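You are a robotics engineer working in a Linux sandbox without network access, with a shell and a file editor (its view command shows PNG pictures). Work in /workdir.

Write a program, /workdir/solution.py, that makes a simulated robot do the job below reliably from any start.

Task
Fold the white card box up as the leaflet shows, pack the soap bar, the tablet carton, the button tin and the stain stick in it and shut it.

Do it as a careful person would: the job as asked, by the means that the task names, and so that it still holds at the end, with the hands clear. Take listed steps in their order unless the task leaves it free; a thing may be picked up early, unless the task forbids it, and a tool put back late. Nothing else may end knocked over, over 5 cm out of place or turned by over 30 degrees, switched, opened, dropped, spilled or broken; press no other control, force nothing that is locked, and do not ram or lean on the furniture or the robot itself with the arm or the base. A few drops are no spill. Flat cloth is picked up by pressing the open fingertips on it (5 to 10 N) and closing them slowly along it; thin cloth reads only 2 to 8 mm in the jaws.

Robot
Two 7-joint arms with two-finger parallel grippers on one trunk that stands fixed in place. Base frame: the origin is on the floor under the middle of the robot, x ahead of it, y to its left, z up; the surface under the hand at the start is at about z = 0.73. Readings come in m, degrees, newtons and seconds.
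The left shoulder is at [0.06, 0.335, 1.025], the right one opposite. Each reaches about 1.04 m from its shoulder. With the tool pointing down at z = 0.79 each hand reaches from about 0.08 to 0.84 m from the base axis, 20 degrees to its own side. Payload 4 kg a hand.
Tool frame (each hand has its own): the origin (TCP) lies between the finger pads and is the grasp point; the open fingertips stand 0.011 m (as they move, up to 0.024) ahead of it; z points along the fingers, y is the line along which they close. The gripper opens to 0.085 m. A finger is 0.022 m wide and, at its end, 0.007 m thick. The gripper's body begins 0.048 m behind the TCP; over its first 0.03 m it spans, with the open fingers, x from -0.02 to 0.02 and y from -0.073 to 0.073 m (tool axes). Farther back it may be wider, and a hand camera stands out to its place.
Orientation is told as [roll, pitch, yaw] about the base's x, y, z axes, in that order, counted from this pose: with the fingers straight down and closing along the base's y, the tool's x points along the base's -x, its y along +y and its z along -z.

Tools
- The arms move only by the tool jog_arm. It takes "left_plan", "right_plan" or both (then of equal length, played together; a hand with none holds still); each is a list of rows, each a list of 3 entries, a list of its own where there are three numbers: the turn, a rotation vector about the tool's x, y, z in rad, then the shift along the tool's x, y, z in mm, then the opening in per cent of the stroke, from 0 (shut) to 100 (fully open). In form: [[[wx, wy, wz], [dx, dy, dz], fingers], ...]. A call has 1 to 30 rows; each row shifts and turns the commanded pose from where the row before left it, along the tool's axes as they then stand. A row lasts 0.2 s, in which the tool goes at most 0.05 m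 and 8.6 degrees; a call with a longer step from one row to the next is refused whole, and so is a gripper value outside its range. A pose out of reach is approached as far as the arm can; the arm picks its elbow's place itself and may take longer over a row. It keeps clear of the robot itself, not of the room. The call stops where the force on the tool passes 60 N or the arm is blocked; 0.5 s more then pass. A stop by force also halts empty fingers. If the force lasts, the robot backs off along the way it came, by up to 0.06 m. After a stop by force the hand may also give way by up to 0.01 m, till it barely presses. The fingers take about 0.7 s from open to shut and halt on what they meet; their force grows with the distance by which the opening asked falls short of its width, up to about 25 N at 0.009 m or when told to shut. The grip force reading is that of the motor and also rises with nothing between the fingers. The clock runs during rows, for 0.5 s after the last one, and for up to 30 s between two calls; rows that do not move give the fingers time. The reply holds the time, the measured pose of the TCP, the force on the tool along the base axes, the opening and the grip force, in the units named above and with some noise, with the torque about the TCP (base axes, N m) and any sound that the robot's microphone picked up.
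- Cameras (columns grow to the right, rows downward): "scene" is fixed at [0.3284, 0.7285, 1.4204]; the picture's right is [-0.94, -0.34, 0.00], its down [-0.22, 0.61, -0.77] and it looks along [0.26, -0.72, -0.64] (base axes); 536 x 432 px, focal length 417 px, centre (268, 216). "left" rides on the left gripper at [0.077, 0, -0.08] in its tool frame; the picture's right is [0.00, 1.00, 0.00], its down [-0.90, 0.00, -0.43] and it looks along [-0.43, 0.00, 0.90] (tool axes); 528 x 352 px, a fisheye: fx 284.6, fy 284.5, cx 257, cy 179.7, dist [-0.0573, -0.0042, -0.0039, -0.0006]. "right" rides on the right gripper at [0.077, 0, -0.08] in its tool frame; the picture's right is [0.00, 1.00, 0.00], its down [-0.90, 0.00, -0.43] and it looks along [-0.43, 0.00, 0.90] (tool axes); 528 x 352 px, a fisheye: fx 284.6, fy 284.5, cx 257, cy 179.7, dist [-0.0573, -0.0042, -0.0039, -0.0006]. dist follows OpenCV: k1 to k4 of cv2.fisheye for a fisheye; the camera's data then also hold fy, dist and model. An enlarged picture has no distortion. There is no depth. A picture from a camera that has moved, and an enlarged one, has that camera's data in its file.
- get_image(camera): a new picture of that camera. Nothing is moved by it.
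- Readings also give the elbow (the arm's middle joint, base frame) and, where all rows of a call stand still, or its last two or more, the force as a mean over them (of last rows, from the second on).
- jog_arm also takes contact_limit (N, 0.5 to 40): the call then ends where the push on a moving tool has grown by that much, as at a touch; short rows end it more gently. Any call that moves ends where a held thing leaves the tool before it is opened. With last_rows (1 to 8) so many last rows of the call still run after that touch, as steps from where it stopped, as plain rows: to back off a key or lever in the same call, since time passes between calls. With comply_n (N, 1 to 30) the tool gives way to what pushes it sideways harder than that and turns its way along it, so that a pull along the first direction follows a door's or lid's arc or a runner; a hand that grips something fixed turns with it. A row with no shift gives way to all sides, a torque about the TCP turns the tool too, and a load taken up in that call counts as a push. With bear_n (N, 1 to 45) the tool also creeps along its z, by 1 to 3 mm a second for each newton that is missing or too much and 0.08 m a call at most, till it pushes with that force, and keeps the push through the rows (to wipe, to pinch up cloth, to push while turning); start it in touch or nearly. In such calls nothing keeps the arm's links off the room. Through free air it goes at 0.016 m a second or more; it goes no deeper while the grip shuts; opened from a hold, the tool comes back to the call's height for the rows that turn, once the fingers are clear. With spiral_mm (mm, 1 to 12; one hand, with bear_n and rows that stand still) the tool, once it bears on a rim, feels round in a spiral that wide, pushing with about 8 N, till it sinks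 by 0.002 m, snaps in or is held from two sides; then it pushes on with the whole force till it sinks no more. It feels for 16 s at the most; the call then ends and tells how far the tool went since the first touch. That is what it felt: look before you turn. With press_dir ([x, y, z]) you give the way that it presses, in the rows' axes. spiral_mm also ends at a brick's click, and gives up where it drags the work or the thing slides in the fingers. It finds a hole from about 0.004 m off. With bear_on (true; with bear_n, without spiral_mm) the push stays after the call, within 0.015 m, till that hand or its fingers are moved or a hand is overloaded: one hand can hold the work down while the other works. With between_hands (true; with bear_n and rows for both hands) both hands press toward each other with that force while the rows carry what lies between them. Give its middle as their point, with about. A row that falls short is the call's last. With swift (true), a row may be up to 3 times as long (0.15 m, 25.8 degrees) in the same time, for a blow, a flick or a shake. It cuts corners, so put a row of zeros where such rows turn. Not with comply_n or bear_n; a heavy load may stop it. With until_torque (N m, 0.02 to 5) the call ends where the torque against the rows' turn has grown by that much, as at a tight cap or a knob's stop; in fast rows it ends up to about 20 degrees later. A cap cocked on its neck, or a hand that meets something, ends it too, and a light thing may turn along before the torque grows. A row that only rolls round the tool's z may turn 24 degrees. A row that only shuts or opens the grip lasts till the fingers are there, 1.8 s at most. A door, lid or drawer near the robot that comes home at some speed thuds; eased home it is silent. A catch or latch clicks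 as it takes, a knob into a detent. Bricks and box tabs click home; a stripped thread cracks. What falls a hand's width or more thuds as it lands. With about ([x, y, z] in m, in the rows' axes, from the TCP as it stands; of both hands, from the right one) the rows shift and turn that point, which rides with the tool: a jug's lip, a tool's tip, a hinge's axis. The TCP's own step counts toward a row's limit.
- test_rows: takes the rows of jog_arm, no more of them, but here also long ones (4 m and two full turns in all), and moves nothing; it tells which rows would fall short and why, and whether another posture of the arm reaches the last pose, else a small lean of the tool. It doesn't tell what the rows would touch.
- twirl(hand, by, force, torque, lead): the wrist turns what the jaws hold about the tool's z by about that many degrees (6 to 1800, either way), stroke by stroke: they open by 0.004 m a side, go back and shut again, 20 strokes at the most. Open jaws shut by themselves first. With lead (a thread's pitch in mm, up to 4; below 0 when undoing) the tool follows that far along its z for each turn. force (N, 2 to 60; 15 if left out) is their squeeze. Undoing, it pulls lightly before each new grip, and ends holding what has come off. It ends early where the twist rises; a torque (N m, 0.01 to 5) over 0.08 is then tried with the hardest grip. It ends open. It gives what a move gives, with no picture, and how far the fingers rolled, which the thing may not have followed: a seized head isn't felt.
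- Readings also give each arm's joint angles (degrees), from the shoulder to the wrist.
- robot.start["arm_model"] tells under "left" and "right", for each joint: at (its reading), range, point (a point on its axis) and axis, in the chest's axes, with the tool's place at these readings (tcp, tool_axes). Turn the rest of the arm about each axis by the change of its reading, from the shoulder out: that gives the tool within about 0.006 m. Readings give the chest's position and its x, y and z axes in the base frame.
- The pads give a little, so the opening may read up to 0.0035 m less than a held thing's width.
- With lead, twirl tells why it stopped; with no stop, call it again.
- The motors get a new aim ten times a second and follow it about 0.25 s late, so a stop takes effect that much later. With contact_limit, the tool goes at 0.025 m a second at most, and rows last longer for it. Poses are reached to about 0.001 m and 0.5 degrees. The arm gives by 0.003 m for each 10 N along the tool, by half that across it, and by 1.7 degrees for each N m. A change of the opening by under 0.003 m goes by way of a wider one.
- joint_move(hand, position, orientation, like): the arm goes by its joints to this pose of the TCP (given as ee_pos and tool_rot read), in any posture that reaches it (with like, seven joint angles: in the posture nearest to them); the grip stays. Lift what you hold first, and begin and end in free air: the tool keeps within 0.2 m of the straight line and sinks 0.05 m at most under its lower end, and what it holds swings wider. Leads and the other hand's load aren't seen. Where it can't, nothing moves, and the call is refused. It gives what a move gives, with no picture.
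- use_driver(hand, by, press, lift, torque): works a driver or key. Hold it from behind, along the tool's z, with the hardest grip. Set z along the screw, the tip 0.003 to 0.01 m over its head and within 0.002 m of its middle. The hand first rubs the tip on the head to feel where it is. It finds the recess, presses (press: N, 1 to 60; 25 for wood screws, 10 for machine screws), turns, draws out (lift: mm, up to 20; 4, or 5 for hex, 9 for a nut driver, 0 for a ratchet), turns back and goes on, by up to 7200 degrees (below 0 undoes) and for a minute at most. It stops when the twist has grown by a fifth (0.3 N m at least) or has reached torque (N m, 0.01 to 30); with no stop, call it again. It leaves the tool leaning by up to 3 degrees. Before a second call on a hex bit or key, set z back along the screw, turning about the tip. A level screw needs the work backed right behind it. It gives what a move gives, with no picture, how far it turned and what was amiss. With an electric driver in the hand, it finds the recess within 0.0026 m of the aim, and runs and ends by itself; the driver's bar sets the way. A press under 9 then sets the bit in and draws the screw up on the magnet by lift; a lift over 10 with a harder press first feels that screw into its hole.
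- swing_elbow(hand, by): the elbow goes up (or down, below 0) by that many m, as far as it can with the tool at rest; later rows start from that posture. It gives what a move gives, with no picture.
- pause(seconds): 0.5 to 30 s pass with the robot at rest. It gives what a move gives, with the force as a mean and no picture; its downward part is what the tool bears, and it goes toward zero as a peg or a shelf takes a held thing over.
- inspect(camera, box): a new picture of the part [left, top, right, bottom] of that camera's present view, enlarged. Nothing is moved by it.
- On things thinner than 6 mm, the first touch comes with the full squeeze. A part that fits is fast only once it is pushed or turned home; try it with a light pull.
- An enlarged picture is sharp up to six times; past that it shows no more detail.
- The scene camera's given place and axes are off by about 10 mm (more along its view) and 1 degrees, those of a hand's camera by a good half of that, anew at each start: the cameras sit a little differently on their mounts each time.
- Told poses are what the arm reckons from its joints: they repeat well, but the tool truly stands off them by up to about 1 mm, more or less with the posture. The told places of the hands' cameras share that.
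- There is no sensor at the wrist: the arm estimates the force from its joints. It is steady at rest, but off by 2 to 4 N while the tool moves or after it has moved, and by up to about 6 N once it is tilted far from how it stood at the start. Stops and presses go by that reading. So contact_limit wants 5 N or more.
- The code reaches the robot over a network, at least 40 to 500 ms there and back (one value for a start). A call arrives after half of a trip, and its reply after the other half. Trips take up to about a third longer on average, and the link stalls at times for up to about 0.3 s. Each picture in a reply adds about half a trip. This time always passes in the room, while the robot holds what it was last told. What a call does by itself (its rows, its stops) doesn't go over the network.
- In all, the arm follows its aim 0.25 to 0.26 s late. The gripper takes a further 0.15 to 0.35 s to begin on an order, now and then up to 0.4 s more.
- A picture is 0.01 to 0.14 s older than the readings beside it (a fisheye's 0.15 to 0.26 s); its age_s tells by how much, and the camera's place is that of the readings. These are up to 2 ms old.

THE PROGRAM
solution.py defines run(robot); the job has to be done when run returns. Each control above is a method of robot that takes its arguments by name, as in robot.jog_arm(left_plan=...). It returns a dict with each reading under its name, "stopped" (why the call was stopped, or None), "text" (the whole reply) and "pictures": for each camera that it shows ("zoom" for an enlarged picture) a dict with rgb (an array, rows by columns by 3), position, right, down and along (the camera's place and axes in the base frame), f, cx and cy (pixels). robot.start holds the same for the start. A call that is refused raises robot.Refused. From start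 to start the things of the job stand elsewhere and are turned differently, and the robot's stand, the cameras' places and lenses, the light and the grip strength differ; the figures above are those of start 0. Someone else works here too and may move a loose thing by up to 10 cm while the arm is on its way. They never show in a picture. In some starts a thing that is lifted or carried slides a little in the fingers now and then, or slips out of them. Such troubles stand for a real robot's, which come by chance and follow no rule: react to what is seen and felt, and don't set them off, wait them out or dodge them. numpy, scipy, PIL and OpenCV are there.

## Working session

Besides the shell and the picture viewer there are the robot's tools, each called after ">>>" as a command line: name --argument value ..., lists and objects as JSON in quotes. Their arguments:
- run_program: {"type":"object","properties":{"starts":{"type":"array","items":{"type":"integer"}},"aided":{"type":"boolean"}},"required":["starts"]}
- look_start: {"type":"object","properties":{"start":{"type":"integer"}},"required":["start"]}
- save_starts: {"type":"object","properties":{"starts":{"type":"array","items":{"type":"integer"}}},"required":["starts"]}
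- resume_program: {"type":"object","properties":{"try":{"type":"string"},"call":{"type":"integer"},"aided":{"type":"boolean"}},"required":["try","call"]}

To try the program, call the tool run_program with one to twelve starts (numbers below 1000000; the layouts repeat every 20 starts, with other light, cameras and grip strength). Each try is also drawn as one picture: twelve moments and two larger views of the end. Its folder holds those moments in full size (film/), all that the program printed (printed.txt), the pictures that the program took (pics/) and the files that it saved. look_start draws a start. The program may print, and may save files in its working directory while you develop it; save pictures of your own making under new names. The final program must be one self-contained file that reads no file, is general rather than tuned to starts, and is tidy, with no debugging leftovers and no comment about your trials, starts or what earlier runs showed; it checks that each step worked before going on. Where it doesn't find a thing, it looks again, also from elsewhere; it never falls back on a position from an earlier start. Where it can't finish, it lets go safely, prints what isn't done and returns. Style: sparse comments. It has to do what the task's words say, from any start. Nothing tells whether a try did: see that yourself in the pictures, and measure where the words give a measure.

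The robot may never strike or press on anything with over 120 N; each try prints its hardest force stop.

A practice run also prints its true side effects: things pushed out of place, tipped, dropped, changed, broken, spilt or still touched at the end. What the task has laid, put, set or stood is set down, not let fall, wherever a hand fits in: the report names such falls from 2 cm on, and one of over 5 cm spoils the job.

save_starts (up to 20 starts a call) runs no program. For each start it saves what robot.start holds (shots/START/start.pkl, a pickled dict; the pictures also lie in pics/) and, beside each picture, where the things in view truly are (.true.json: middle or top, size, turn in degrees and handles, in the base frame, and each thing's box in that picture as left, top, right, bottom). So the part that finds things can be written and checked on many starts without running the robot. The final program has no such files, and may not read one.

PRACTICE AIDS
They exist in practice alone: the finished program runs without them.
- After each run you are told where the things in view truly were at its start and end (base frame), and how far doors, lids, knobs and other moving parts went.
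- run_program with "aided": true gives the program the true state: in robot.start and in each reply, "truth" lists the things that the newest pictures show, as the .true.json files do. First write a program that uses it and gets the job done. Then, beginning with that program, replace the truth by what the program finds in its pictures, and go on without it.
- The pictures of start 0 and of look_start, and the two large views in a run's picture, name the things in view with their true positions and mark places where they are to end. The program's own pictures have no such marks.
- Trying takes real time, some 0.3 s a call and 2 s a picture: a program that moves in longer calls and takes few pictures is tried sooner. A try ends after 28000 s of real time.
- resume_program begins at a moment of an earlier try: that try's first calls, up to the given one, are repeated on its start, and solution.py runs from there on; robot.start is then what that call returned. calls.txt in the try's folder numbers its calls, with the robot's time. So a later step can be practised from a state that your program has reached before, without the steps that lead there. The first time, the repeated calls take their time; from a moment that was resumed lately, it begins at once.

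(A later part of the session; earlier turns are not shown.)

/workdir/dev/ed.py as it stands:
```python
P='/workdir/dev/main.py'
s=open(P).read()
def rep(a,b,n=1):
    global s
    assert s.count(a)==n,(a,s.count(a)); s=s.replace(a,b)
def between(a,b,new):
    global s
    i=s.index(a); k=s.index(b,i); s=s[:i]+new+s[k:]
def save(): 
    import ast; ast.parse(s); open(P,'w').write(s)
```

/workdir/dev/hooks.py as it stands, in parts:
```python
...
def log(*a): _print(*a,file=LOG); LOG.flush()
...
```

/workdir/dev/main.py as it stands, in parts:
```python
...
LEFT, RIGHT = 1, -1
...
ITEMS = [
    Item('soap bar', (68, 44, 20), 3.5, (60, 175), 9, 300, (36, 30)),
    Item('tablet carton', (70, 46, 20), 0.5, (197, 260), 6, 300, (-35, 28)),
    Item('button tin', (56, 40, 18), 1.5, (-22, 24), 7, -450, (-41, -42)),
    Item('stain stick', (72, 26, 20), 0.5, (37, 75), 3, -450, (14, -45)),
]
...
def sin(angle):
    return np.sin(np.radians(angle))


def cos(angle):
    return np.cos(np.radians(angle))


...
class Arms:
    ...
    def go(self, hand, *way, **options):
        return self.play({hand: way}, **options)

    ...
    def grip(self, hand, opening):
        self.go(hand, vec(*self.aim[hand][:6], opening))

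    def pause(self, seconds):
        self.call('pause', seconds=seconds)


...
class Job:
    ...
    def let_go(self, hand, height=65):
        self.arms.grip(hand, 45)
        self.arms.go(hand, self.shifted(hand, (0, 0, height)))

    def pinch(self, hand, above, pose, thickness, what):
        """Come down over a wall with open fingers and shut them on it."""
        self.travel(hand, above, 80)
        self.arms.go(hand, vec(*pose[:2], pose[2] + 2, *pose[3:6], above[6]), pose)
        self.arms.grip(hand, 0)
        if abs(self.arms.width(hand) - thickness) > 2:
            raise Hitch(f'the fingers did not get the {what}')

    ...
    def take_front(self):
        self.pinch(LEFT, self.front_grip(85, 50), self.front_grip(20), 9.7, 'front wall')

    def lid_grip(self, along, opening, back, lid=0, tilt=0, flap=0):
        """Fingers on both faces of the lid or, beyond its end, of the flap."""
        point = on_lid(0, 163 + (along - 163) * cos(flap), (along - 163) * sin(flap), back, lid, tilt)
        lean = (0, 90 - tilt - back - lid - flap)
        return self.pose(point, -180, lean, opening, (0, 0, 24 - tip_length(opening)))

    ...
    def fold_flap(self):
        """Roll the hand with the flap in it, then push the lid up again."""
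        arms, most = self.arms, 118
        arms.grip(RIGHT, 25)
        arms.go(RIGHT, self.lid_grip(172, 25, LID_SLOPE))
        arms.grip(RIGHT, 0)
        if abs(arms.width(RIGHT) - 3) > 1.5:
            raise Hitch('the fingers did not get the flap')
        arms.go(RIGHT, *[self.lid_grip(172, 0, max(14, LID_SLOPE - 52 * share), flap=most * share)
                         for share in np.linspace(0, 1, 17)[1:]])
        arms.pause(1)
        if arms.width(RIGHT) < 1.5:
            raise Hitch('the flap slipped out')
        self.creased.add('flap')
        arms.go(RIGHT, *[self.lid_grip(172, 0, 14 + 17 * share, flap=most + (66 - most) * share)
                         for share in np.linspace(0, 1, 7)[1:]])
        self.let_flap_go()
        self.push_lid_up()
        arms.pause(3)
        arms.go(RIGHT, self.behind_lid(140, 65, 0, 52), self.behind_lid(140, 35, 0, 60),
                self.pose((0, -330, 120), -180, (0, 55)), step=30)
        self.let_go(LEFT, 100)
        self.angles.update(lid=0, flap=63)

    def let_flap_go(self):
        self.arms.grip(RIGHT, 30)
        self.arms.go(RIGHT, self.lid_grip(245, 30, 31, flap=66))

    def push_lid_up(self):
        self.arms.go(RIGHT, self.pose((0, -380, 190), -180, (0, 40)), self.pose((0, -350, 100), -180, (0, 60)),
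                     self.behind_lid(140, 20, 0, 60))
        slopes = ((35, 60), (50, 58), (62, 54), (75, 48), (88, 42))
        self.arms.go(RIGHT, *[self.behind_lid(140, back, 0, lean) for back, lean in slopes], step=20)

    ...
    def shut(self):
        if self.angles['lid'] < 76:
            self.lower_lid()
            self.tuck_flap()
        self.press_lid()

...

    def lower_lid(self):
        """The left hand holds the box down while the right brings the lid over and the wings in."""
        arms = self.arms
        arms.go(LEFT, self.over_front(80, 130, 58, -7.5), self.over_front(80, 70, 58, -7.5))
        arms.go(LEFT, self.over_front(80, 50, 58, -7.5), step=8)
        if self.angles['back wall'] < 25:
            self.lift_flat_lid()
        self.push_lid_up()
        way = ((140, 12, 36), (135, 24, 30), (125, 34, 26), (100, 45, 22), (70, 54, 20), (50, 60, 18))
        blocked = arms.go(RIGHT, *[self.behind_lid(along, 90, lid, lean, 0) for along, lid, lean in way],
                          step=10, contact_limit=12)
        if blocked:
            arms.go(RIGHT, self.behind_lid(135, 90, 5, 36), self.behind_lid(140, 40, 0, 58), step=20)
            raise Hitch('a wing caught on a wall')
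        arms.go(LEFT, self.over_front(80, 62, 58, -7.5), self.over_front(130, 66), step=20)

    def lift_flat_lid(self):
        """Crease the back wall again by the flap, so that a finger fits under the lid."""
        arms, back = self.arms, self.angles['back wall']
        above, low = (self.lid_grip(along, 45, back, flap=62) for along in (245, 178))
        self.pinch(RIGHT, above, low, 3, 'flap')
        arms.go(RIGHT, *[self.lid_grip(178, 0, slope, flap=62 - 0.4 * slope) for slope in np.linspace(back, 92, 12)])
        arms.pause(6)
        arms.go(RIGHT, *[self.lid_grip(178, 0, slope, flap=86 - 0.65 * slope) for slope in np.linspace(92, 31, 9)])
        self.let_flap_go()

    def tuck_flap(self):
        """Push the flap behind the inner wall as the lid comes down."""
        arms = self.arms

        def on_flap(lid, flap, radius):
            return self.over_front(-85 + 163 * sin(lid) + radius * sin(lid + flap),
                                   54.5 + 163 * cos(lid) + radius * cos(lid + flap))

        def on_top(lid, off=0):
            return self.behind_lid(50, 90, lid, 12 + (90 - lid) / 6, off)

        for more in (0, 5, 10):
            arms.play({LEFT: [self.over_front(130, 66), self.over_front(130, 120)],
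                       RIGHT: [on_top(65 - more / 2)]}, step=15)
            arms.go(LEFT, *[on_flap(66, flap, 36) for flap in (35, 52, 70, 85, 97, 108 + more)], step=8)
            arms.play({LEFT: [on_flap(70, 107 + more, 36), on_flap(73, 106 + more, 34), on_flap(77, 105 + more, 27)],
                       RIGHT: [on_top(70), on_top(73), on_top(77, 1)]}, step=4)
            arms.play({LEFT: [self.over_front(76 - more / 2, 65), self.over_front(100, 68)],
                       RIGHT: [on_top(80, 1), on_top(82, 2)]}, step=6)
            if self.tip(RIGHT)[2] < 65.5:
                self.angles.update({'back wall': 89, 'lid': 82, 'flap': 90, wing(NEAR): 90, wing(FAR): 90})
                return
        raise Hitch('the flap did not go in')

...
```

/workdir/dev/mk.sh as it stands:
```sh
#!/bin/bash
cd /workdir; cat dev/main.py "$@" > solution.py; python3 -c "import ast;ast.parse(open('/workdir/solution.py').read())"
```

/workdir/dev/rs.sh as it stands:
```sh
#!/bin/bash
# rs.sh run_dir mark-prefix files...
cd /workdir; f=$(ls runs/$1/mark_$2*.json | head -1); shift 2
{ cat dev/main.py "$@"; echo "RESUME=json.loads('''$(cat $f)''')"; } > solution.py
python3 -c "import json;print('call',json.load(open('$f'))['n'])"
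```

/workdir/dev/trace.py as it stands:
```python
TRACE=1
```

```bash
cd /workdir; cut -c1-200 runs/022_start302/log.txt | head -48
```

```text
STEP shutting the box #367
     #368 photograph l[-53.8 -24.5 262.4] e[-0.1 0.5 0.2] F[-1.1 0.5 1.4] w0.0 wt=87 flap=62 nw=94 nsbe=79
  #369 t=700 look sup 0.89 moved [0.4 0.1 -0.1] err [0.8 0.3 -0.2 -0.3] wt=87 flap=62 nw=94 nsbe=79
     bw 1 (0.81) 
     #370 lower_lid l[0.7 75.4 76.7] e[0.8 -0.5 0.3] F[1.7 -0.7 1.9] w0.0 wt=87 flap=62
     #371 lower_lid l[0.5 75.3 61.5] e[0.6 -0.6 5.1] F[1.2 1.5 11.2] w0.0 wt=87 flap=62
     #372 travel r[0.4 -340.7 80.4] e[0.4 -0.2 0.5] F[-0.3 1.5 -0.4] w38.9 wt=87 flap=62
     #373 pinch r[0.1 -310.0 20.6] e[0.1 0.0 0.4] F[-0.6 1.0 0.4] w38.9 wt=87 flap=62 nw=94
     #374 grip r[-0.4 -311.2 19.1] e[-0.3 -1.8 0.3] F[-1.4 -1.7 -0.1] w2.9 wt=87 lid=-1 flap=63 nw=94
     #375 lift_flat_lid r[-0.7 -72.9 230.9] e[-0.6 -1.0 0.1] F[2.7 -1.6 -1.5] w3.2 wt=87 lid=45 flap=13 nw=94
     #377 lift_flat_lid r[0.0 -269.4 128.7] e[-0.1 0.4 0.8] F[2.1 0.6 0.8] w3.2 wt=87 lid=27 flap=59 nw=94
     #378 grip r[-0.2 -270.1 128.6] e[-0.2 -0.4 0.4] F[1.1 -0.7 0.1] w25.9 wt=87 lid=26 flap=46 nw=94
     #379 let_flap_go r[0.5 -261.6 195.1] e[0.4 -0.1 0.4] F[1.1 0.3 -1.4] w25.9 wt=87 lid=25 flap=44
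     #380 push_lid_up r[0.3 -271.0 62.1] e[0.4 -0.2 0.2] F[0.3 0.2 0.8] w0.0 wt=87 lid=25 flap=44 nw=94
     #381 push_lid_up r[0.0 -99.0 191.4] e[0.1 -0.5 0.4] F[-1.3 0.2 0.3] w0.0 wt=87 lid=48 flap=44 nw=94
   !! #382 ["stopped in row 10 (right hand): the force on the tool changed by as much as was asked; the commanded pose now lies on the row's line, as far along as the tool got"]
     #382 lower_lid r[0.5 -37.0 176.5] e[0.0 0.0 0.0] F[1.1 0.6 2.0] w0.0 wt=87 lid=59 flap=44 nw=94
     #383 lower_lid r[-1.2 -238.3 121.1] e[-1.1 -0.4 1.0] F[-0.9 2.1 1.2] w0.0 wt=87 lid=29 flap=44 nw=94
PRINT shutting the box: a wing caught on a wall
     #384 withdraw l[1.2 75.1 170.4] e[0.3 0.0 -0.3] F[1.2 -0.5 1.0] w0.0 wt=87 bw=20 lid=29 flap=44 nw=94
     #385 withdraw r[-0.7 -237.6 199.6] e[-0.6 0.4 0.3] F[-1.6 1.6 1.1] w0.0 wt=87 lid=24 flap=44 nw=94
     #386 travel r[-30.0 -410.1 171.5] e[0.0 -0.1 1.5] F[0.6 0.8 0.1] w0.0 wt=87 flap=44 fsbe=93
     #387 photograph l[-53.8 -25.8 262.1] e[-0.2 -0.8 -0.1] F[-1.2 0.3 0.3] w0.0 wt=87 lid=24 flap=44 nw=94
  #388 t=745 look sup 0.93 moved [-0.2 -1.1 0.4] err [-0.3 1.2 -0.2 0.1] wt=87 lid=24 flap=44 nw=94
     bw 24 (0.62) true 20?
     #389 lower_lid l[-0.4 76.2 75.3] e[-0.3 0.1 -1.1] F[2.2 -0.1 2.1] w0.0 wt=87 flap=44 fsbe=93
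     #390 lower_lid l[-0.9 76.0 60.3] e[-0.8 -0.1 3.9] F[1.2 -0.1 10.2] w0.0 wt=87 flap=44 fsbe=93
     #391 travel r[-0.7 -289.4 172.7] e[-0.6 0.3 -0.2] F[0.6 0.5 0.4] w38.0 wt=87 lid=24 flap=44
     #392 pinch r[-0.4 -285.6 105.8] e[-0.2 -0.4 -0.3] F[0.2 0.9 0.6] w38.0 wt=87 lid=24 flap=44 nw=94
     #393 grip r[-1.1 -283.1 104.3] e[-1.1 1.8 -0.3] F[-0.1 3.9 0.1] w2.9 wt=87 lid=17 flap=56 nw=94
     #394 lift_flat_lid r[-1.0 -72.4 229.2] e[-0.7 -0.3 -1.7] F[1.8 -0.9 -2.4] w2.9 wt=87 lid=38 flap=13 nw=94
     #396 lift_flat_lid r[-0.2 -269.9 128.2] e[-0.4 -0.1 0.3] F[0.4 1.8 -2.2] w3.2 wt=87 lid=21 flap=59 nw=94
     #397 grip r[-0.4 -270.4 128.4] e[-0.3 -0.4 0.2] F[1.2 -0.8 -0.9] w25.9 wt=87 lid=22 flap=46 nw=94
     #398 let_flap_go r[-0.5 -261.6 195.1] e[-0.5 0.0 0.4] F[0.7 0.3 -0.6] w25.9 wt=87 lid=23 flap=44
     #399 push_lid_up r[-0.8 -272.0 61.0] e[-0.5 -1.1 -0.6] F[-2.0 -0.3 0.7] w0.0 wt=87 lid=23 flap=44 nw=94
     #400 push_lid_up r[-0.4 -99.3 189.8] e[-0.2 -0.8 -1.1] F[0.1 1.2 -0.4] w0.0 wt=87 lid=47 flap=44 nw=94
   !! #401 ["stopped in row 10 (right hand): the force on the tool changed by as much as was asked; the commanded pose now lies on the row's line, as far along as the tool got"]
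     #401 lower_lid r[0.8 -35.4 173.0] e[0.0 0.0 0.0] F[1.0 -0.2 2.9] w0.0 wt=87 lid=58 flap=44 nw=94
     #402 lower_lid r[-0.9 -238.0 120.4] e[-0.9 -0.1 0.3] F[-0.4 2.0 0.7] w0.0 wt=87 lid=28 flap=44 nw=94
PRINT shutting the box: a wing caught on a wall
     #403 withdraw l[-1.2 74.5 170.4] e[-1.0 -0.6 -0.2] F[2.8 -0.7 0.5] w0.0 wt=87 bw=21 lid=28 flap=44 nw=94
     #404 withdraw r[-1.3 -237.7 199.9] e[-1.3 0.3 0.1] F[-1.7 0.9 -0.4] w0.0 wt=87 lid=25 flap=44 nw=94
     #405 travel r[-30.3 -409.9 170.5] e[-0.2 0.2 0.5] F[0.9 1.6 0.2] w0.0 wt=87 lid=25 flap=44
     #406 photograph l[-54.6 -25.6 261.9] e[-0.9 -0.7 -0.3] F[-0.9 0.5 0.7] w0.0 wt=87 lid=25 flap=44 nw=94
  #407 t=791 look sup 0.94 moved [0.8 -0.7 0.3] err [-0.5 1.6 -0.2 0.4] wt=87 lid=25 flap=44 nw=94
     bw 27 (0.61) true 21?
     #408 lower_lid l[0.8 76.1 75.4] e[0.8 0.1 -0.9] F[1.0 -0.7 0.6] w0.0 wt=87 flap=44 fsbe=93
     #409 lower_lid l[0.3 76.0 60.3] e[0.3 0.0 3.9] F[1.0 1.9 13.2] w0.0 wt=87 flap=44 fsbe=93
```

```bash
cd /workdir; cat > /tmp/e2.py <<'EOF'
import sys; sys.path.insert(0,'/workdir/dev')
from ed import *
rep('''        if self.angles['back wall'] < 25:
            self.lift_flat_lid()
        self.push_lid_up()
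''','''        self.push_lid_up()
''')
between('''    def lift_flat_lid(self):''','''    def tuck_flap(self):''','')
rep('''    def lower_lid(self):''','''    def lift_flat_lid(self):
        """Crease the back wall again by the flap, pulling so that the lid stays in line with it."""
        def taut(slope, flap):
            pull = self.box.axes @ (0, -5 * cos(slope), 5 * sin(slope))
            return self.lid_grip(178, 0, slope, flap=flap) + (*pull, 0, 0, 0, 0)

        back = self.angles['back wall']
        self.take_front()
        self.pinch(RIGHT, *[self.lid_grip(along, 45, back, flap=62) for along in (245, 178)], 3, 'flap')
        self.arms.go(RIGHT, *[taut(slope, 62 - 0.6 * slope) for slope in np.linspace(back, 90, 12)])
        self.arms.pause(6)
        self.arms.go(RIGHT, *[taut(slope, 125 - 1.3 * slope) for slope in np.linspace(90, 31, 11)])
        self.let_flap_go()
        self.let_go(LEFT, 100)

    def lower_lid(self):''')
rep('''        if self.angles['lid'] < 76:
            self.lower_lid()
''','''        if self.angles['back wall'] < 22:
            self.lift_flat_lid()
        if self.angles['lid'] < 76:
            self.lower_lid()
''')
save()
EOF
python3 /tmp/e2.py; dev/rs.sh 021_start302 shutting dev/hooks.py dev/trace.py
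```

```text
call 367
```

>>> resume_program --try "021_start302" --call 367 --aided true

```text
start 302: the program ran to its end; ended at 774 s after 32 calls; force stops 0; side effects: kit tablets was dropped, not set down; tablet carton was let fall 6 cm into its place; picture: runs/023_start302/film.png
truly, at the start (base frame, m): white card box middle [0.499, 0.145, 0.743], turned -180.0 degrees; soap bar middle [0.49, 0.459, 0.752], turned -67.0 degrees; white card box inside top [0.499, 0.143, 0.745], turned -180.0 degrees; tablet carton middle [0.349, 0.353, 0.752], turned -48.0 degrees; button tin middle [0.493, -0.251, 0.751], turned -135.0 degrees; stain stick middle [0.59, -0.34, 0.752], turned -172.0 degrees; white card box lid flap middle [0.501, -0.18, 0.743], turned to 0.0 degrees (shut 90.0, open 0.0); white card box lid middle [0.501, -0.077, 0.743], turned to 0.0 degrees (shut 90.0, open 0.0); white card box left lid wing middle [0.613, -0.079, 0.743], turned to 0.0 degrees (shut 90.0, open 0.0); white card box right lid wing middle [0.388, -0.081, 0.743], turned to 0.0 degrees (shut 90.0, open 0.0); white card box front wall middle [0.498, 0.258, 0.743], turned to -0.0 degrees (shut 90.0, open 0.0); white card box wall top middle [0.498, 0.288, 0.743], turned to -0.0 degrees (shut 90.0, open 0.0); white card box inner wall middle [0.498, 0.317, 0.743], turned to -0.0 degrees (shut 90.0, open 0.0); white card box back wall middle [0.5, 0.031, 0.743], turned to -0.0 degrees (shut 90.0, open 0.0); white card box right front ear middle [0.375, 0.256, 0.743], turned to -0.0 degrees (shut 90.0, open 0.0); white card box left back ear middle [0.623, 0.033, 0.743], turned to 0.0 degrees (shut 90.0, open 0.0)
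truly, at the end (base frame, m): white card box back wall middle [0.507, 0.038, 0.77], turned to 87.6 degrees (shut 90.0, open 0.0); white card box lid middle [0.502, 0.118, 0.796], turned to 92.7 degrees (shut 90.0, open 0.0); white card box right lid wing middle [0.411, 0.115, 0.775], turned to 93.7 degrees (shut 90.0, open 0.0); white card box right side middle [0.405, 0.119, 0.77], turned to 89.4 degrees (shut 90.0, open 0.0); laundry kit board middle [0.5, 0.073, 0.736], turned -90.0 degrees; white card box left lid wing middle [0.593, 0.127, 0.775], turned to 91.7 degrees (shut 90.0, open 0.0); white card box left side middle [0.598, 0.131, 0.77], turned to 90.2 degrees (shut 90.0, open 0.0); white card box wall top middle [0.496, 0.208, 0.797], turned to 87.3 degrees (shut 90.0, open 0.0); white card box lid flap middle [0.496, 0.2, 0.773], turned to 87.0 degrees (shut 90.0, open 0.0); white card box inner wall middle [0.496, 0.205, 0.771], turned to 91.9 degrees (shut 90.0, open 0.0); white card box front wall middle [0.496, 0.212, 0.77], turned to 89.5 degrees (shut 90.0, open 0.0); dryer ball middle [0.632, -0.561, 0.756], turned -176.0 degrees; ball holder middle [0.459, -0.63, 0.742], turned -90.0 degrees; laundry kit leaflet middle [0.822, 0.047, 0.863], turned -87.0 degrees; dryer ball middle [0.71, -0.602, 0.756], turned -35.0 degrees; dryer ball middle [0.637, -0.647, 0.756], turned 137.0 degrees
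truly, parts that move: white card box lid flap turns from 90 (shut) to 0 (open) degrees: 0 at the start, 0 to 92.5 on the way, 87 at the end; white card box lid turns from 90 (shut) to 0 (open) degrees: 0 at the start, -1 to 92.7 on the way, 92.7 at the end; white card box left lid wing turns from 90 (shut) to 0 (open) degrees: 0 at the start, 0 to 91.7 on the way, 91.7 at the end; white card box right lid wing turns from 90 (shut) to 0 (open) degrees: 0 at the start, 0 to 94.4 on the way, 93.7 at the end; white card box front wall turns from 90 (shut) to 0 (open) degrees: -0 at the start, -0 to 90.4 on the way, 89.5 at the end; white card box wall top turns from 90 (shut) to 0 (open) degrees: -0 at the start, -0 to 87.8 on the way, 87.3 at the end; white card box inner wall turns from 90 (shut) to 0 (open) degrees: -0 at the start, -0 to 92.9 on the way, 91.9 at the end; white card box back wall turns from 90 (shut) to 0 (open) degrees: -0 at the start, -0 to 90.5 on the way, 87.6 at the end
The box is folded, packed and shut.
```

```bash
cd /workdir; cut -c1-200 runs/023_start302/log.txt | head -40
```

```text
STEP shutting the box #367
     #368 photograph l[-53.6 -24.6 262.5] e[0.1 0.4 0.3] F[-1.1 0.5 1.4] w0.0 wt=87 flap=62 nw=94 nsbe=79
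  #369 t=700 look sup 0.89 moved [0.3 0.2 -0.0] err [0.7 0.5 -0.2 -0.3] wt=87 flap=62 nw=94 nsbe=79
     bw 1 (0.81) 
     #370 travel l[0.7 82.5 84.7] e[0.7 -0.4 -0.3] F[-0.2 0.1 1.4] w42.8 wt=87 flap=62 nsbe=79
     #371 pinch l[0.4 83.2 20.1] e[0.3 0.2 0.1] F[0.1 1.4 0.8] w9.5 iw=93 flap=62 nsbe=79
     #372 grip l[0.4 83.0 20.1] e[0.3 0.0 0.1] F[0.0 1.0 0.1] w9.5 iw=93 flap=62 nsbe=79
     #373 travel r[-0.2 -340.8 80.1] e[-0.1 -0.2 0.3] F[-0.4 1.7 -0.4] w38.3 iw=93 lid=-1 flap=62
     #374 pinch r[-0.0 -309.9 20.0] e[0.1 0.2 -0.1] F[-0.5 0.8 0.6] w38.3 iw=93 lid=-1 flap=62 nw=94
     #375 grip r[0.2 -310.2 18.9] e[0.4 -0.7 0.2] F[-0.7 -1.6 0.4] w2.9 iw=93 lid=-1 flap=63 nw=94
     #376 lift_flat_lid r[-0.3 -84.4 236.9] e[-0.3 0.0 -0.6] F[0.8 -1.0 -3.0] w2.9 iw=93 lid=28 flap=1
     #378 lift_flat_lid r[-0.3 -267.9 128.7] e[-0.6 1.2 -0.3] F[1.0 3.7 -1.8] w3.2 iw=93 lid=14 flap=81 nw=94
     #379 grip r[-0.2 -268.1 129.3] e[-0.4 1.0 0.0] F[2.6 -2.9 0.5] w26.5 iw=93 lid=20 flap=54 nw=94
     #380 let_flap_go r[-0.5 -261.8 195.2] e[-0.6 -0.2 0.5] F[0.1 -0.5 0.1] w25.9 iw=93 lid=20 flap=33
     #381 grip l[0.5 82.7 21.6] e[0.5 -0.3 -0.0] F[-0.5 0.8 -0.8] w38.3 wt=87 lid=20 flap=33
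     #382 let_go l[0.3 82.9 122.4] e[0.2 -0.1 0.8] F[-0.1 0.8 1.2] w38.3 wt=87 lid=20 flap=33 nw=94
     #383 lower_lid l[0.3 75.4 75.8] e[0.5 -0.6 -0.6] F[1.5 0.0 0.7] w0.0 wt=87 lid=20 flap=33 nw=94
     #384 lower_lid l[0.1 76.3 60.2] e[0.2 0.4 3.8] F[0.2 1.4 10.1] w0.0 wt=87 lid=20 flap=33
     #385 push_lid_up r[-0.6 -271.3 62.0] e[-0.6 -0.5 0.1] F[-0.9 0.8 1.8] w0.0 wt=87 lid=20 flap=33 nw=94
     #386 push_lid_up r[-0.5 -99.1 190.8] e[-0.4 -0.6 -0.1] F[0.0 0.4 0.7] w0.0 wt=87 lid=37 flap=33 nw=94
     #387 lower_lid r[-0.5 -48.7 79.3] e[-0.4 -0.8 1.3] F[1.0 1.1 2.4] w0.0 wt=87 lid=60 flap=33 nw=94
     #388 lower_lid l[-0.4 129.8 66.4] e[-0.4 -0.2 0.4] F[2.4 -0.8 1.0] w0.0 wt=87 lid=60 flap=33
     #389 tuck_flap l[0.1 130.4 120.3] e[0.1 0.4 0.4] F[1.7 -1.1 -0.3] w0.0 r[-0.5 -47.0 74.8] e[-0.3 -1.1 0.6] F[0.1 -0.9 1.6] w0.0 wt=87 lid=65 flap=33 nw=94
     #390 tuck_flap l[0.4 69.6 84.7] e[0.3 1.9 -0.2] F[2.1 3.8 0.8] w0.0 wt=87 bw=85 lid=73
     #391 tuck_flap l[-0.3 72.8 64.9] e[-0.3 -0.1 0.7] F[2.1 -0.8 0.8] w0.0 r[0.2 -42.9 66.6] e[0.1 -0.5 3.1] F[-0.4 -1.7 6.0] w0.0 wt=87 bw=87 lid=81
     #392 tuck_flap l[0.7 100.3 69.0] e[0.7 0.4 1.1] F[1.3 -0.5 0.4] w0.0 r[0.2 -41.2 60.8] e[0.1 0.3 2.4] F[-0.6 -1.0 4.8] w0.0 wt=87 bw=87
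     #393 press_lid l[0.4 55.8 106.2] e[0.2 0.9 1.2] F[0.4 0.3 0.4] w0.0 wt=87 bw=87
     #394 press_lid l[0.4 55.9 56.6] e[0.4 1.0 0.6] F[0.1 0.3 1.6] w0.0 wt=87 lid=93 flap=87
     #396 press_lid l[0.2 56.2 127.2] e[0.1 1.2 1.2] F[-0.4 0.6 0.5] w0.0 r[-0.6 -41.9 128.6] e[-0.7 -0.4 0.2] F[0.5 0.5 -1.3] w0.0 wt=87 lid=93 flap=87 nw=94
     #397 travel r[-29.8 -410.9 170.3] e[0.2 -1.0 0.3] F[-0.8 0.2 0.3] w0.0 wt=87 lid=93 flap=87 nw=94
     #398 photograph l[-54.7 -169.6 213.3] e[-1.0 0.3 1.1] F[-0.1 0.6 1.3] w0.0 wt=87 lid=93 nw=94
     lid 90 (0.61) true 93
PRINT The box is folded, packed and shut.
```

```bash
cd /workdir; cat > /tmp/e3.py <<'EOF'
import sys; sys.path.insert(0,'/workdir/dev')
from ed import *
rep("pull = self.box.axes @ (0, -5 * cos(slope), 5 * sin(slope))","pull = self.box.axes @ (0, -cos(slope), sin(slope)) * slope / 9")
rep("taut(slope, 62 - 0.6 * slope)","taut(slope, 62 - 0.5 * slope)")
rep("taut(slope, 125 - 1.3 * slope) for slope in np.linspace(90, 31, 11)])","taut(slope, 125 - 1.2 * slope) for slope in np.linspace(90, 31, 11)])")
rep('''        self.arms.grip(RIGHT, 30)
        self.arms.go(RIGHT, self.lid_grip(245, 30, 31, flap=66))
''','''        self.arms.go(RIGHT, self.lid_grip(172, 0, 31, flap=66))
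        self.arms.grip(RIGHT, 30)
        self.arms.go(RIGHT, self.lid_grip(245, 30, 31, flap=66))
''')
save()
EOF
python3 /tmp/e3.py; dev/rs.sh 021_start302 shutting dev/hooks.py dev/trace.py
```

```text
call 367
```

>>> resume_program --try "021_start302" --call 367 --aided true

```text
start 302: the program ran to its end; ended at 775 s after 33 calls; force stops 0; side effects: kit tablets was dropped, not set down; tablet carton was let fall 6 cm into its place; picture: runs/024_start302/film.png
truly, at the start (base frame, m): white card box middle [0.499, 0.145, 0.743], turned -180.0 degrees; soap bar middle [0.49, 0.459, 0.752], turned -67.0 degrees; white card box inside top [0.499, 0.143, 0.745], turned -180.0 degrees; tablet carton middle [0.349, 0.353, 0.752], turned -48.0 degrees; button tin middle [0.493, -0.251, 0.751], turned -135.0 degrees; stain stick middle [0.59, -0.34, 0.752], turned -172.0 degrees; white card box lid flap middle [0.501, -0.18, 0.743], turned to 0.0 degrees (shut 90.0, open 0.0); white card box lid middle [0.501, -0.077, 0.743], turned to 0.0 degrees (shut 90.0, open 0.0); white card box left lid wing middle [0.613, -0.079, 0.743], turned to 0.0 degrees (shut 90.0, open 0.0); white card box right lid wing middle [0.388, -0.081, 0.743], turned to 0.0 degrees (shut 90.0, open 0.0); white card box front wall middle [0.498, 0.258, 0.743], turned to -0.0 degrees (shut 90.0, open 0.0); white card box wall top middle [0.498, 0.288, 0.743], turned to -0.0 degrees (shut 90.0, open 0.0); white card box inner wall middle [0.498, 0.317, 0.743], turned to -0.0 degrees (shut 90.0, open 0.0); white card box back wall middle [0.5, 0.031, 0.743], turned to -0.0 degrees (shut 90.0, open 0.0); white card box right front ear middle [0.375,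 0.256, 0.743], turned to -0.0 degrees (shut 90.0, open 0.0); white card box left back ear middle [0.623, 0.033, 0.743], turned to 0.0 degrees (shut 90.0, open 0.0)
truly, at the end (base frame, m): white card box back wall middle [0.506, 0.04, 0.77], turned to 87.6 degrees (shut 90.0, open 0.0); white card box lid middle [0.501, 0.121, 0.796], turned to 92.6 degrees (shut 90.0, open 0.0); white card box right lid wing middle [0.41, 0.118, 0.775], turned to 93.8 degrees (shut 90.0, open 0.0); white card box right side middle [0.404, 0.122, 0.77], turned to 89.3 degrees (shut 90.0, open 0.0); laundry kit board middle [0.5, 0.073, 0.736], turned -90.0 degrees; white card box left lid wing middle [0.592, 0.13, 0.775], turned to 91.7 degrees (shut 90.0, open 0.0); white card box left side middle [0.597, 0.134, 0.77], turned to 90.2 degrees (shut 90.0, open 0.0); white card box wall top middle [0.495, 0.211, 0.797], turned to 87.3 degrees (shut 90.0, open 0.0); white card box lid flap middle [0.496, 0.203, 0.774], turned to 87.1 degrees (shut 90.0, open 0.0); white card box inner wall middle [0.496, 0.207, 0.771], turned to 91.9 degrees (shut 90.0, open 0.0); white card box front wall middle [0.495, 0.215, 0.77], turned to 89.5 degrees (shut 90.0, open 0.0); dryer ball middle [0.632, -0.561, 0.756], turned -176.0 degrees; ball holder middle [0.459, -0.63, 0.742], turned -90.0 degrees; laundry kit leaflet middle [0.822, 0.047, 0.863], turned -87.0 degrees; dryer ball middle [0.71, -0.602, 0.756], turned -35.0 degrees; dryer ball middle [0.637, -0.647, 0.756], turned 137.0 degrees
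truly, parts that move: white card box lid flap turns from 90 (shut) to 0 (open) degrees: 0 at the start, 0 to 98.3 on the way, 87.1 at the end; white card box lid turns from 90 (shut) to 0 (open) degrees: 0 at the start, -1 to 92.6 on the way, 92.6 at the end; white card box left lid wing turns from 90 (shut) to 0 (open) degrees: 0 at the start, 0 to 91.7 on the way, 91.7 at the end; white card box right lid wing turns from 90 (shut) to 0 (open) degrees: 0 at the start, 0 to 94.4 on the way, 93.8 at the end; white card box front wall turns from 90 (shut) to 0 (open) degrees: -0 at the start, -0 to 90.5 on the way, 89.5 at the end; white card box wall top turns from 90 (shut) to 0 (open) degrees: -0 at the start, -0 to 87.7 on the way, 87.3 at the end; white card box inner wall turns from 90 (shut) to 0 (open) degrees: -0 at the start, -0 to 93 on the way, 91.9 at the end; white card box back wall turns from 90 (shut) to 0 (open) degrees: -0 at the start, -0 to 90.5 on the way, 87.6 at the end
The box is folded, packed and shut.
```

```bash
cd /workdir; cut -c1-200 runs/024_start302/log.txt | sed -n 10,40p
```

```text
     #375 grip r[0.1 -310.6 18.8] e[0.3 -1.2 -0.0] F[-0.5 -1.8 0.3] w3.2 iw=93 lid=-1 flap=63 nw=94
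     #376 lift_flat_lid r[-0.6 -82.3 240.6] e[-0.5 -0.1 -1.5] F[1.9 -1.3 -4.3] w3.2 iw=93 lid=26 flap=11
     #378 lift_flat_lid r[-0.9 -266.7 127.6] e[-1.0 0.2 -0.1] F[0.4 3.7 -2.4] w3.2 iw=93 lid=14 flap=84 nw=94
     #379 let_flap_go r[-0.2 -271.7 123.6] e[-0.2 -1.2 1.7] F[1.3 -2.1 0.4] w3.2 iw=93 lid=19 flap=63 nw=94
     #380 grip r[-0.3 -271.0 122.5] e[-0.3 -0.5 0.3] F[1.7 -1.5 -0.5] w25.9 iw=93 lid=20 flap=49 nw=94
     #381 let_flap_go r[-0.3 -262.4 195.4] e[-0.3 -0.9 0.7] F[1.2 0.2 -1.1] w25.9 iw=93 lid=19 flap=43
     #382 grip l[0.3 82.7 21.9] e[0.4 -0.3 0.3] F[-0.2 -0.7 -1.0] w38.3 wt=87 lid=19 flap=43
     #383 let_go l[1.0 83.0 122.3] e[1.0 0.0 0.7] F[-0.9 0.8 0.2] w38.3 wt=87 lid=19 flap=43 nw=94
     #384 lower_lid l[0.1 75.5 76.1] e[0.3 -0.4 -0.3] F[2.5 -0.1 0.5] w0.0 wt=87 lid=19 flap=43 nw=94
     #385 lower_lid l[0.4 75.5 60.5] e[0.5 -0.4 4.1] F[1.0 1.2 9.8] w0.0 wt=87 lid=19 flap=43
     #386 push_lid_up r[-0.6 -271.8 62.0] e[-0.5 -0.9 0.2] F[0.9 -0.5 1.2] w0.0 wt=87 lid=19 flap=43 nw=94
     #387 push_lid_up r[-0.1 -98.8 191.0] e[0.0 -0.2 0.1] F[-0.4 0.9 0.5] w0.0 wt=87 lid=36 flap=43 nw=94
     #388 lower_lid r[-1.0 -48.1 79.3] e[-0.9 -0.3 1.3] F[-0.2 0.7 3.0] w0.0 wt=87 lid=60 flap=43 nw=94
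     #389 lower_lid l[0.3 130.1 66.6] e[0.2 0.1 0.6] F[2.2 -1.2 -0.1] w0.0 wt=87 lid=60 flap=43
     #390 tuck_flap l[0.3 130.0 120.4] e[0.2 0.0 0.5] F[3.2 -0.6 1.3] w0.0 r[0.2 -46.3 75.4] e[0.2 -0.3 1.2] F[0.0 0.1 2.4] w0.0 wt=87 lid=65 flap=43 nw=94
     #391 tuck_flap l[0.2 69.5 85.4] e[-0.0 1.8 0.4] F[2.7 3.5 1.2] w0.0 wt=87 bw=85 lid=72 flap=98
     #392 tuck_flap l[0.2 74.2 64.1] e[0.1 1.3 -0.0] F[2.4 3.0 1.2] w0.0 r[0.2 -42.1 68.2] e[0.0 0.4 4.7] F[-0.3 -2.2 6.4] w0.0 wt=87 lid=78 flap=98
     #393 tuck_flap l[0.2 100.4 68.6] e[0.2 0.5 0.6] F[2.2 -0.4 0.3] w0.0 r[0.3 -41.1 61.6] e[0.2 0.4 3.2] F[0.2 0.0 4.8] w0.0 wt=87 bw=87 lid=87
     #394 press_lid l[0.5 55.1 105.6] e[0.4 0.0 0.6] F[-0.2 -0.3 1.1] w0.0 wt=87 bw=87 lid=87
     #395 press_lid l[0.5 55.5 56.6] e[0.4 0.5 0.6] F[-0.1 1.1 2.4] w0.0 wt=87 lid=93 flap=87
     #397 press_lid l[0.4 55.8 127.3] e[0.3 0.8 1.3] F[-0.3 -0.2 1.3] w0.0 r[-0.2 -41.5 129.3] e[-0.2 0.0 1.0] F[0.6 0.7 0.5] w0.0 wt=87 lid=93 flap=87
     #398 travel r[-30.7 -410.0 171.2] e[-0.7 -0.1 1.2] F[-0.1 0.2 0.2] w0.0 wt=87 lid=93 flap=87 nw=94
     #399 photograph l[-54.0 -169.3 212.8] e[-0.3 0.7 0.6] F[-0.1 1.7 1.0] w0.0 wt=87 lid=93 nw=94
     lid 90 (0.98) true 93
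PRINT The box is folded, packed and shut.
```

```bash
cd /workdir; cat > dev/slips2.py <<'EOF'
SLIPS={}
_run2=run
def run(robot):
    g=np.random.default_rng(int(abs(robot.start['left_ee_pos'][0]*1e4)+abs(robot.start['right_ee_pos'][1]*1e7)))
    for i in ITEMS: SLIPS[i.name]=[g.uniform(20,150) if i.hint>0 else g.uniform(-330,-30)]
    log('SLIPS',SLIPS); _run2(robot)
EOF
dev/mk.sh dev/hooks.py dev/trace.py dev/slip.py dev/slips2.py
```

```text
(no output)
```

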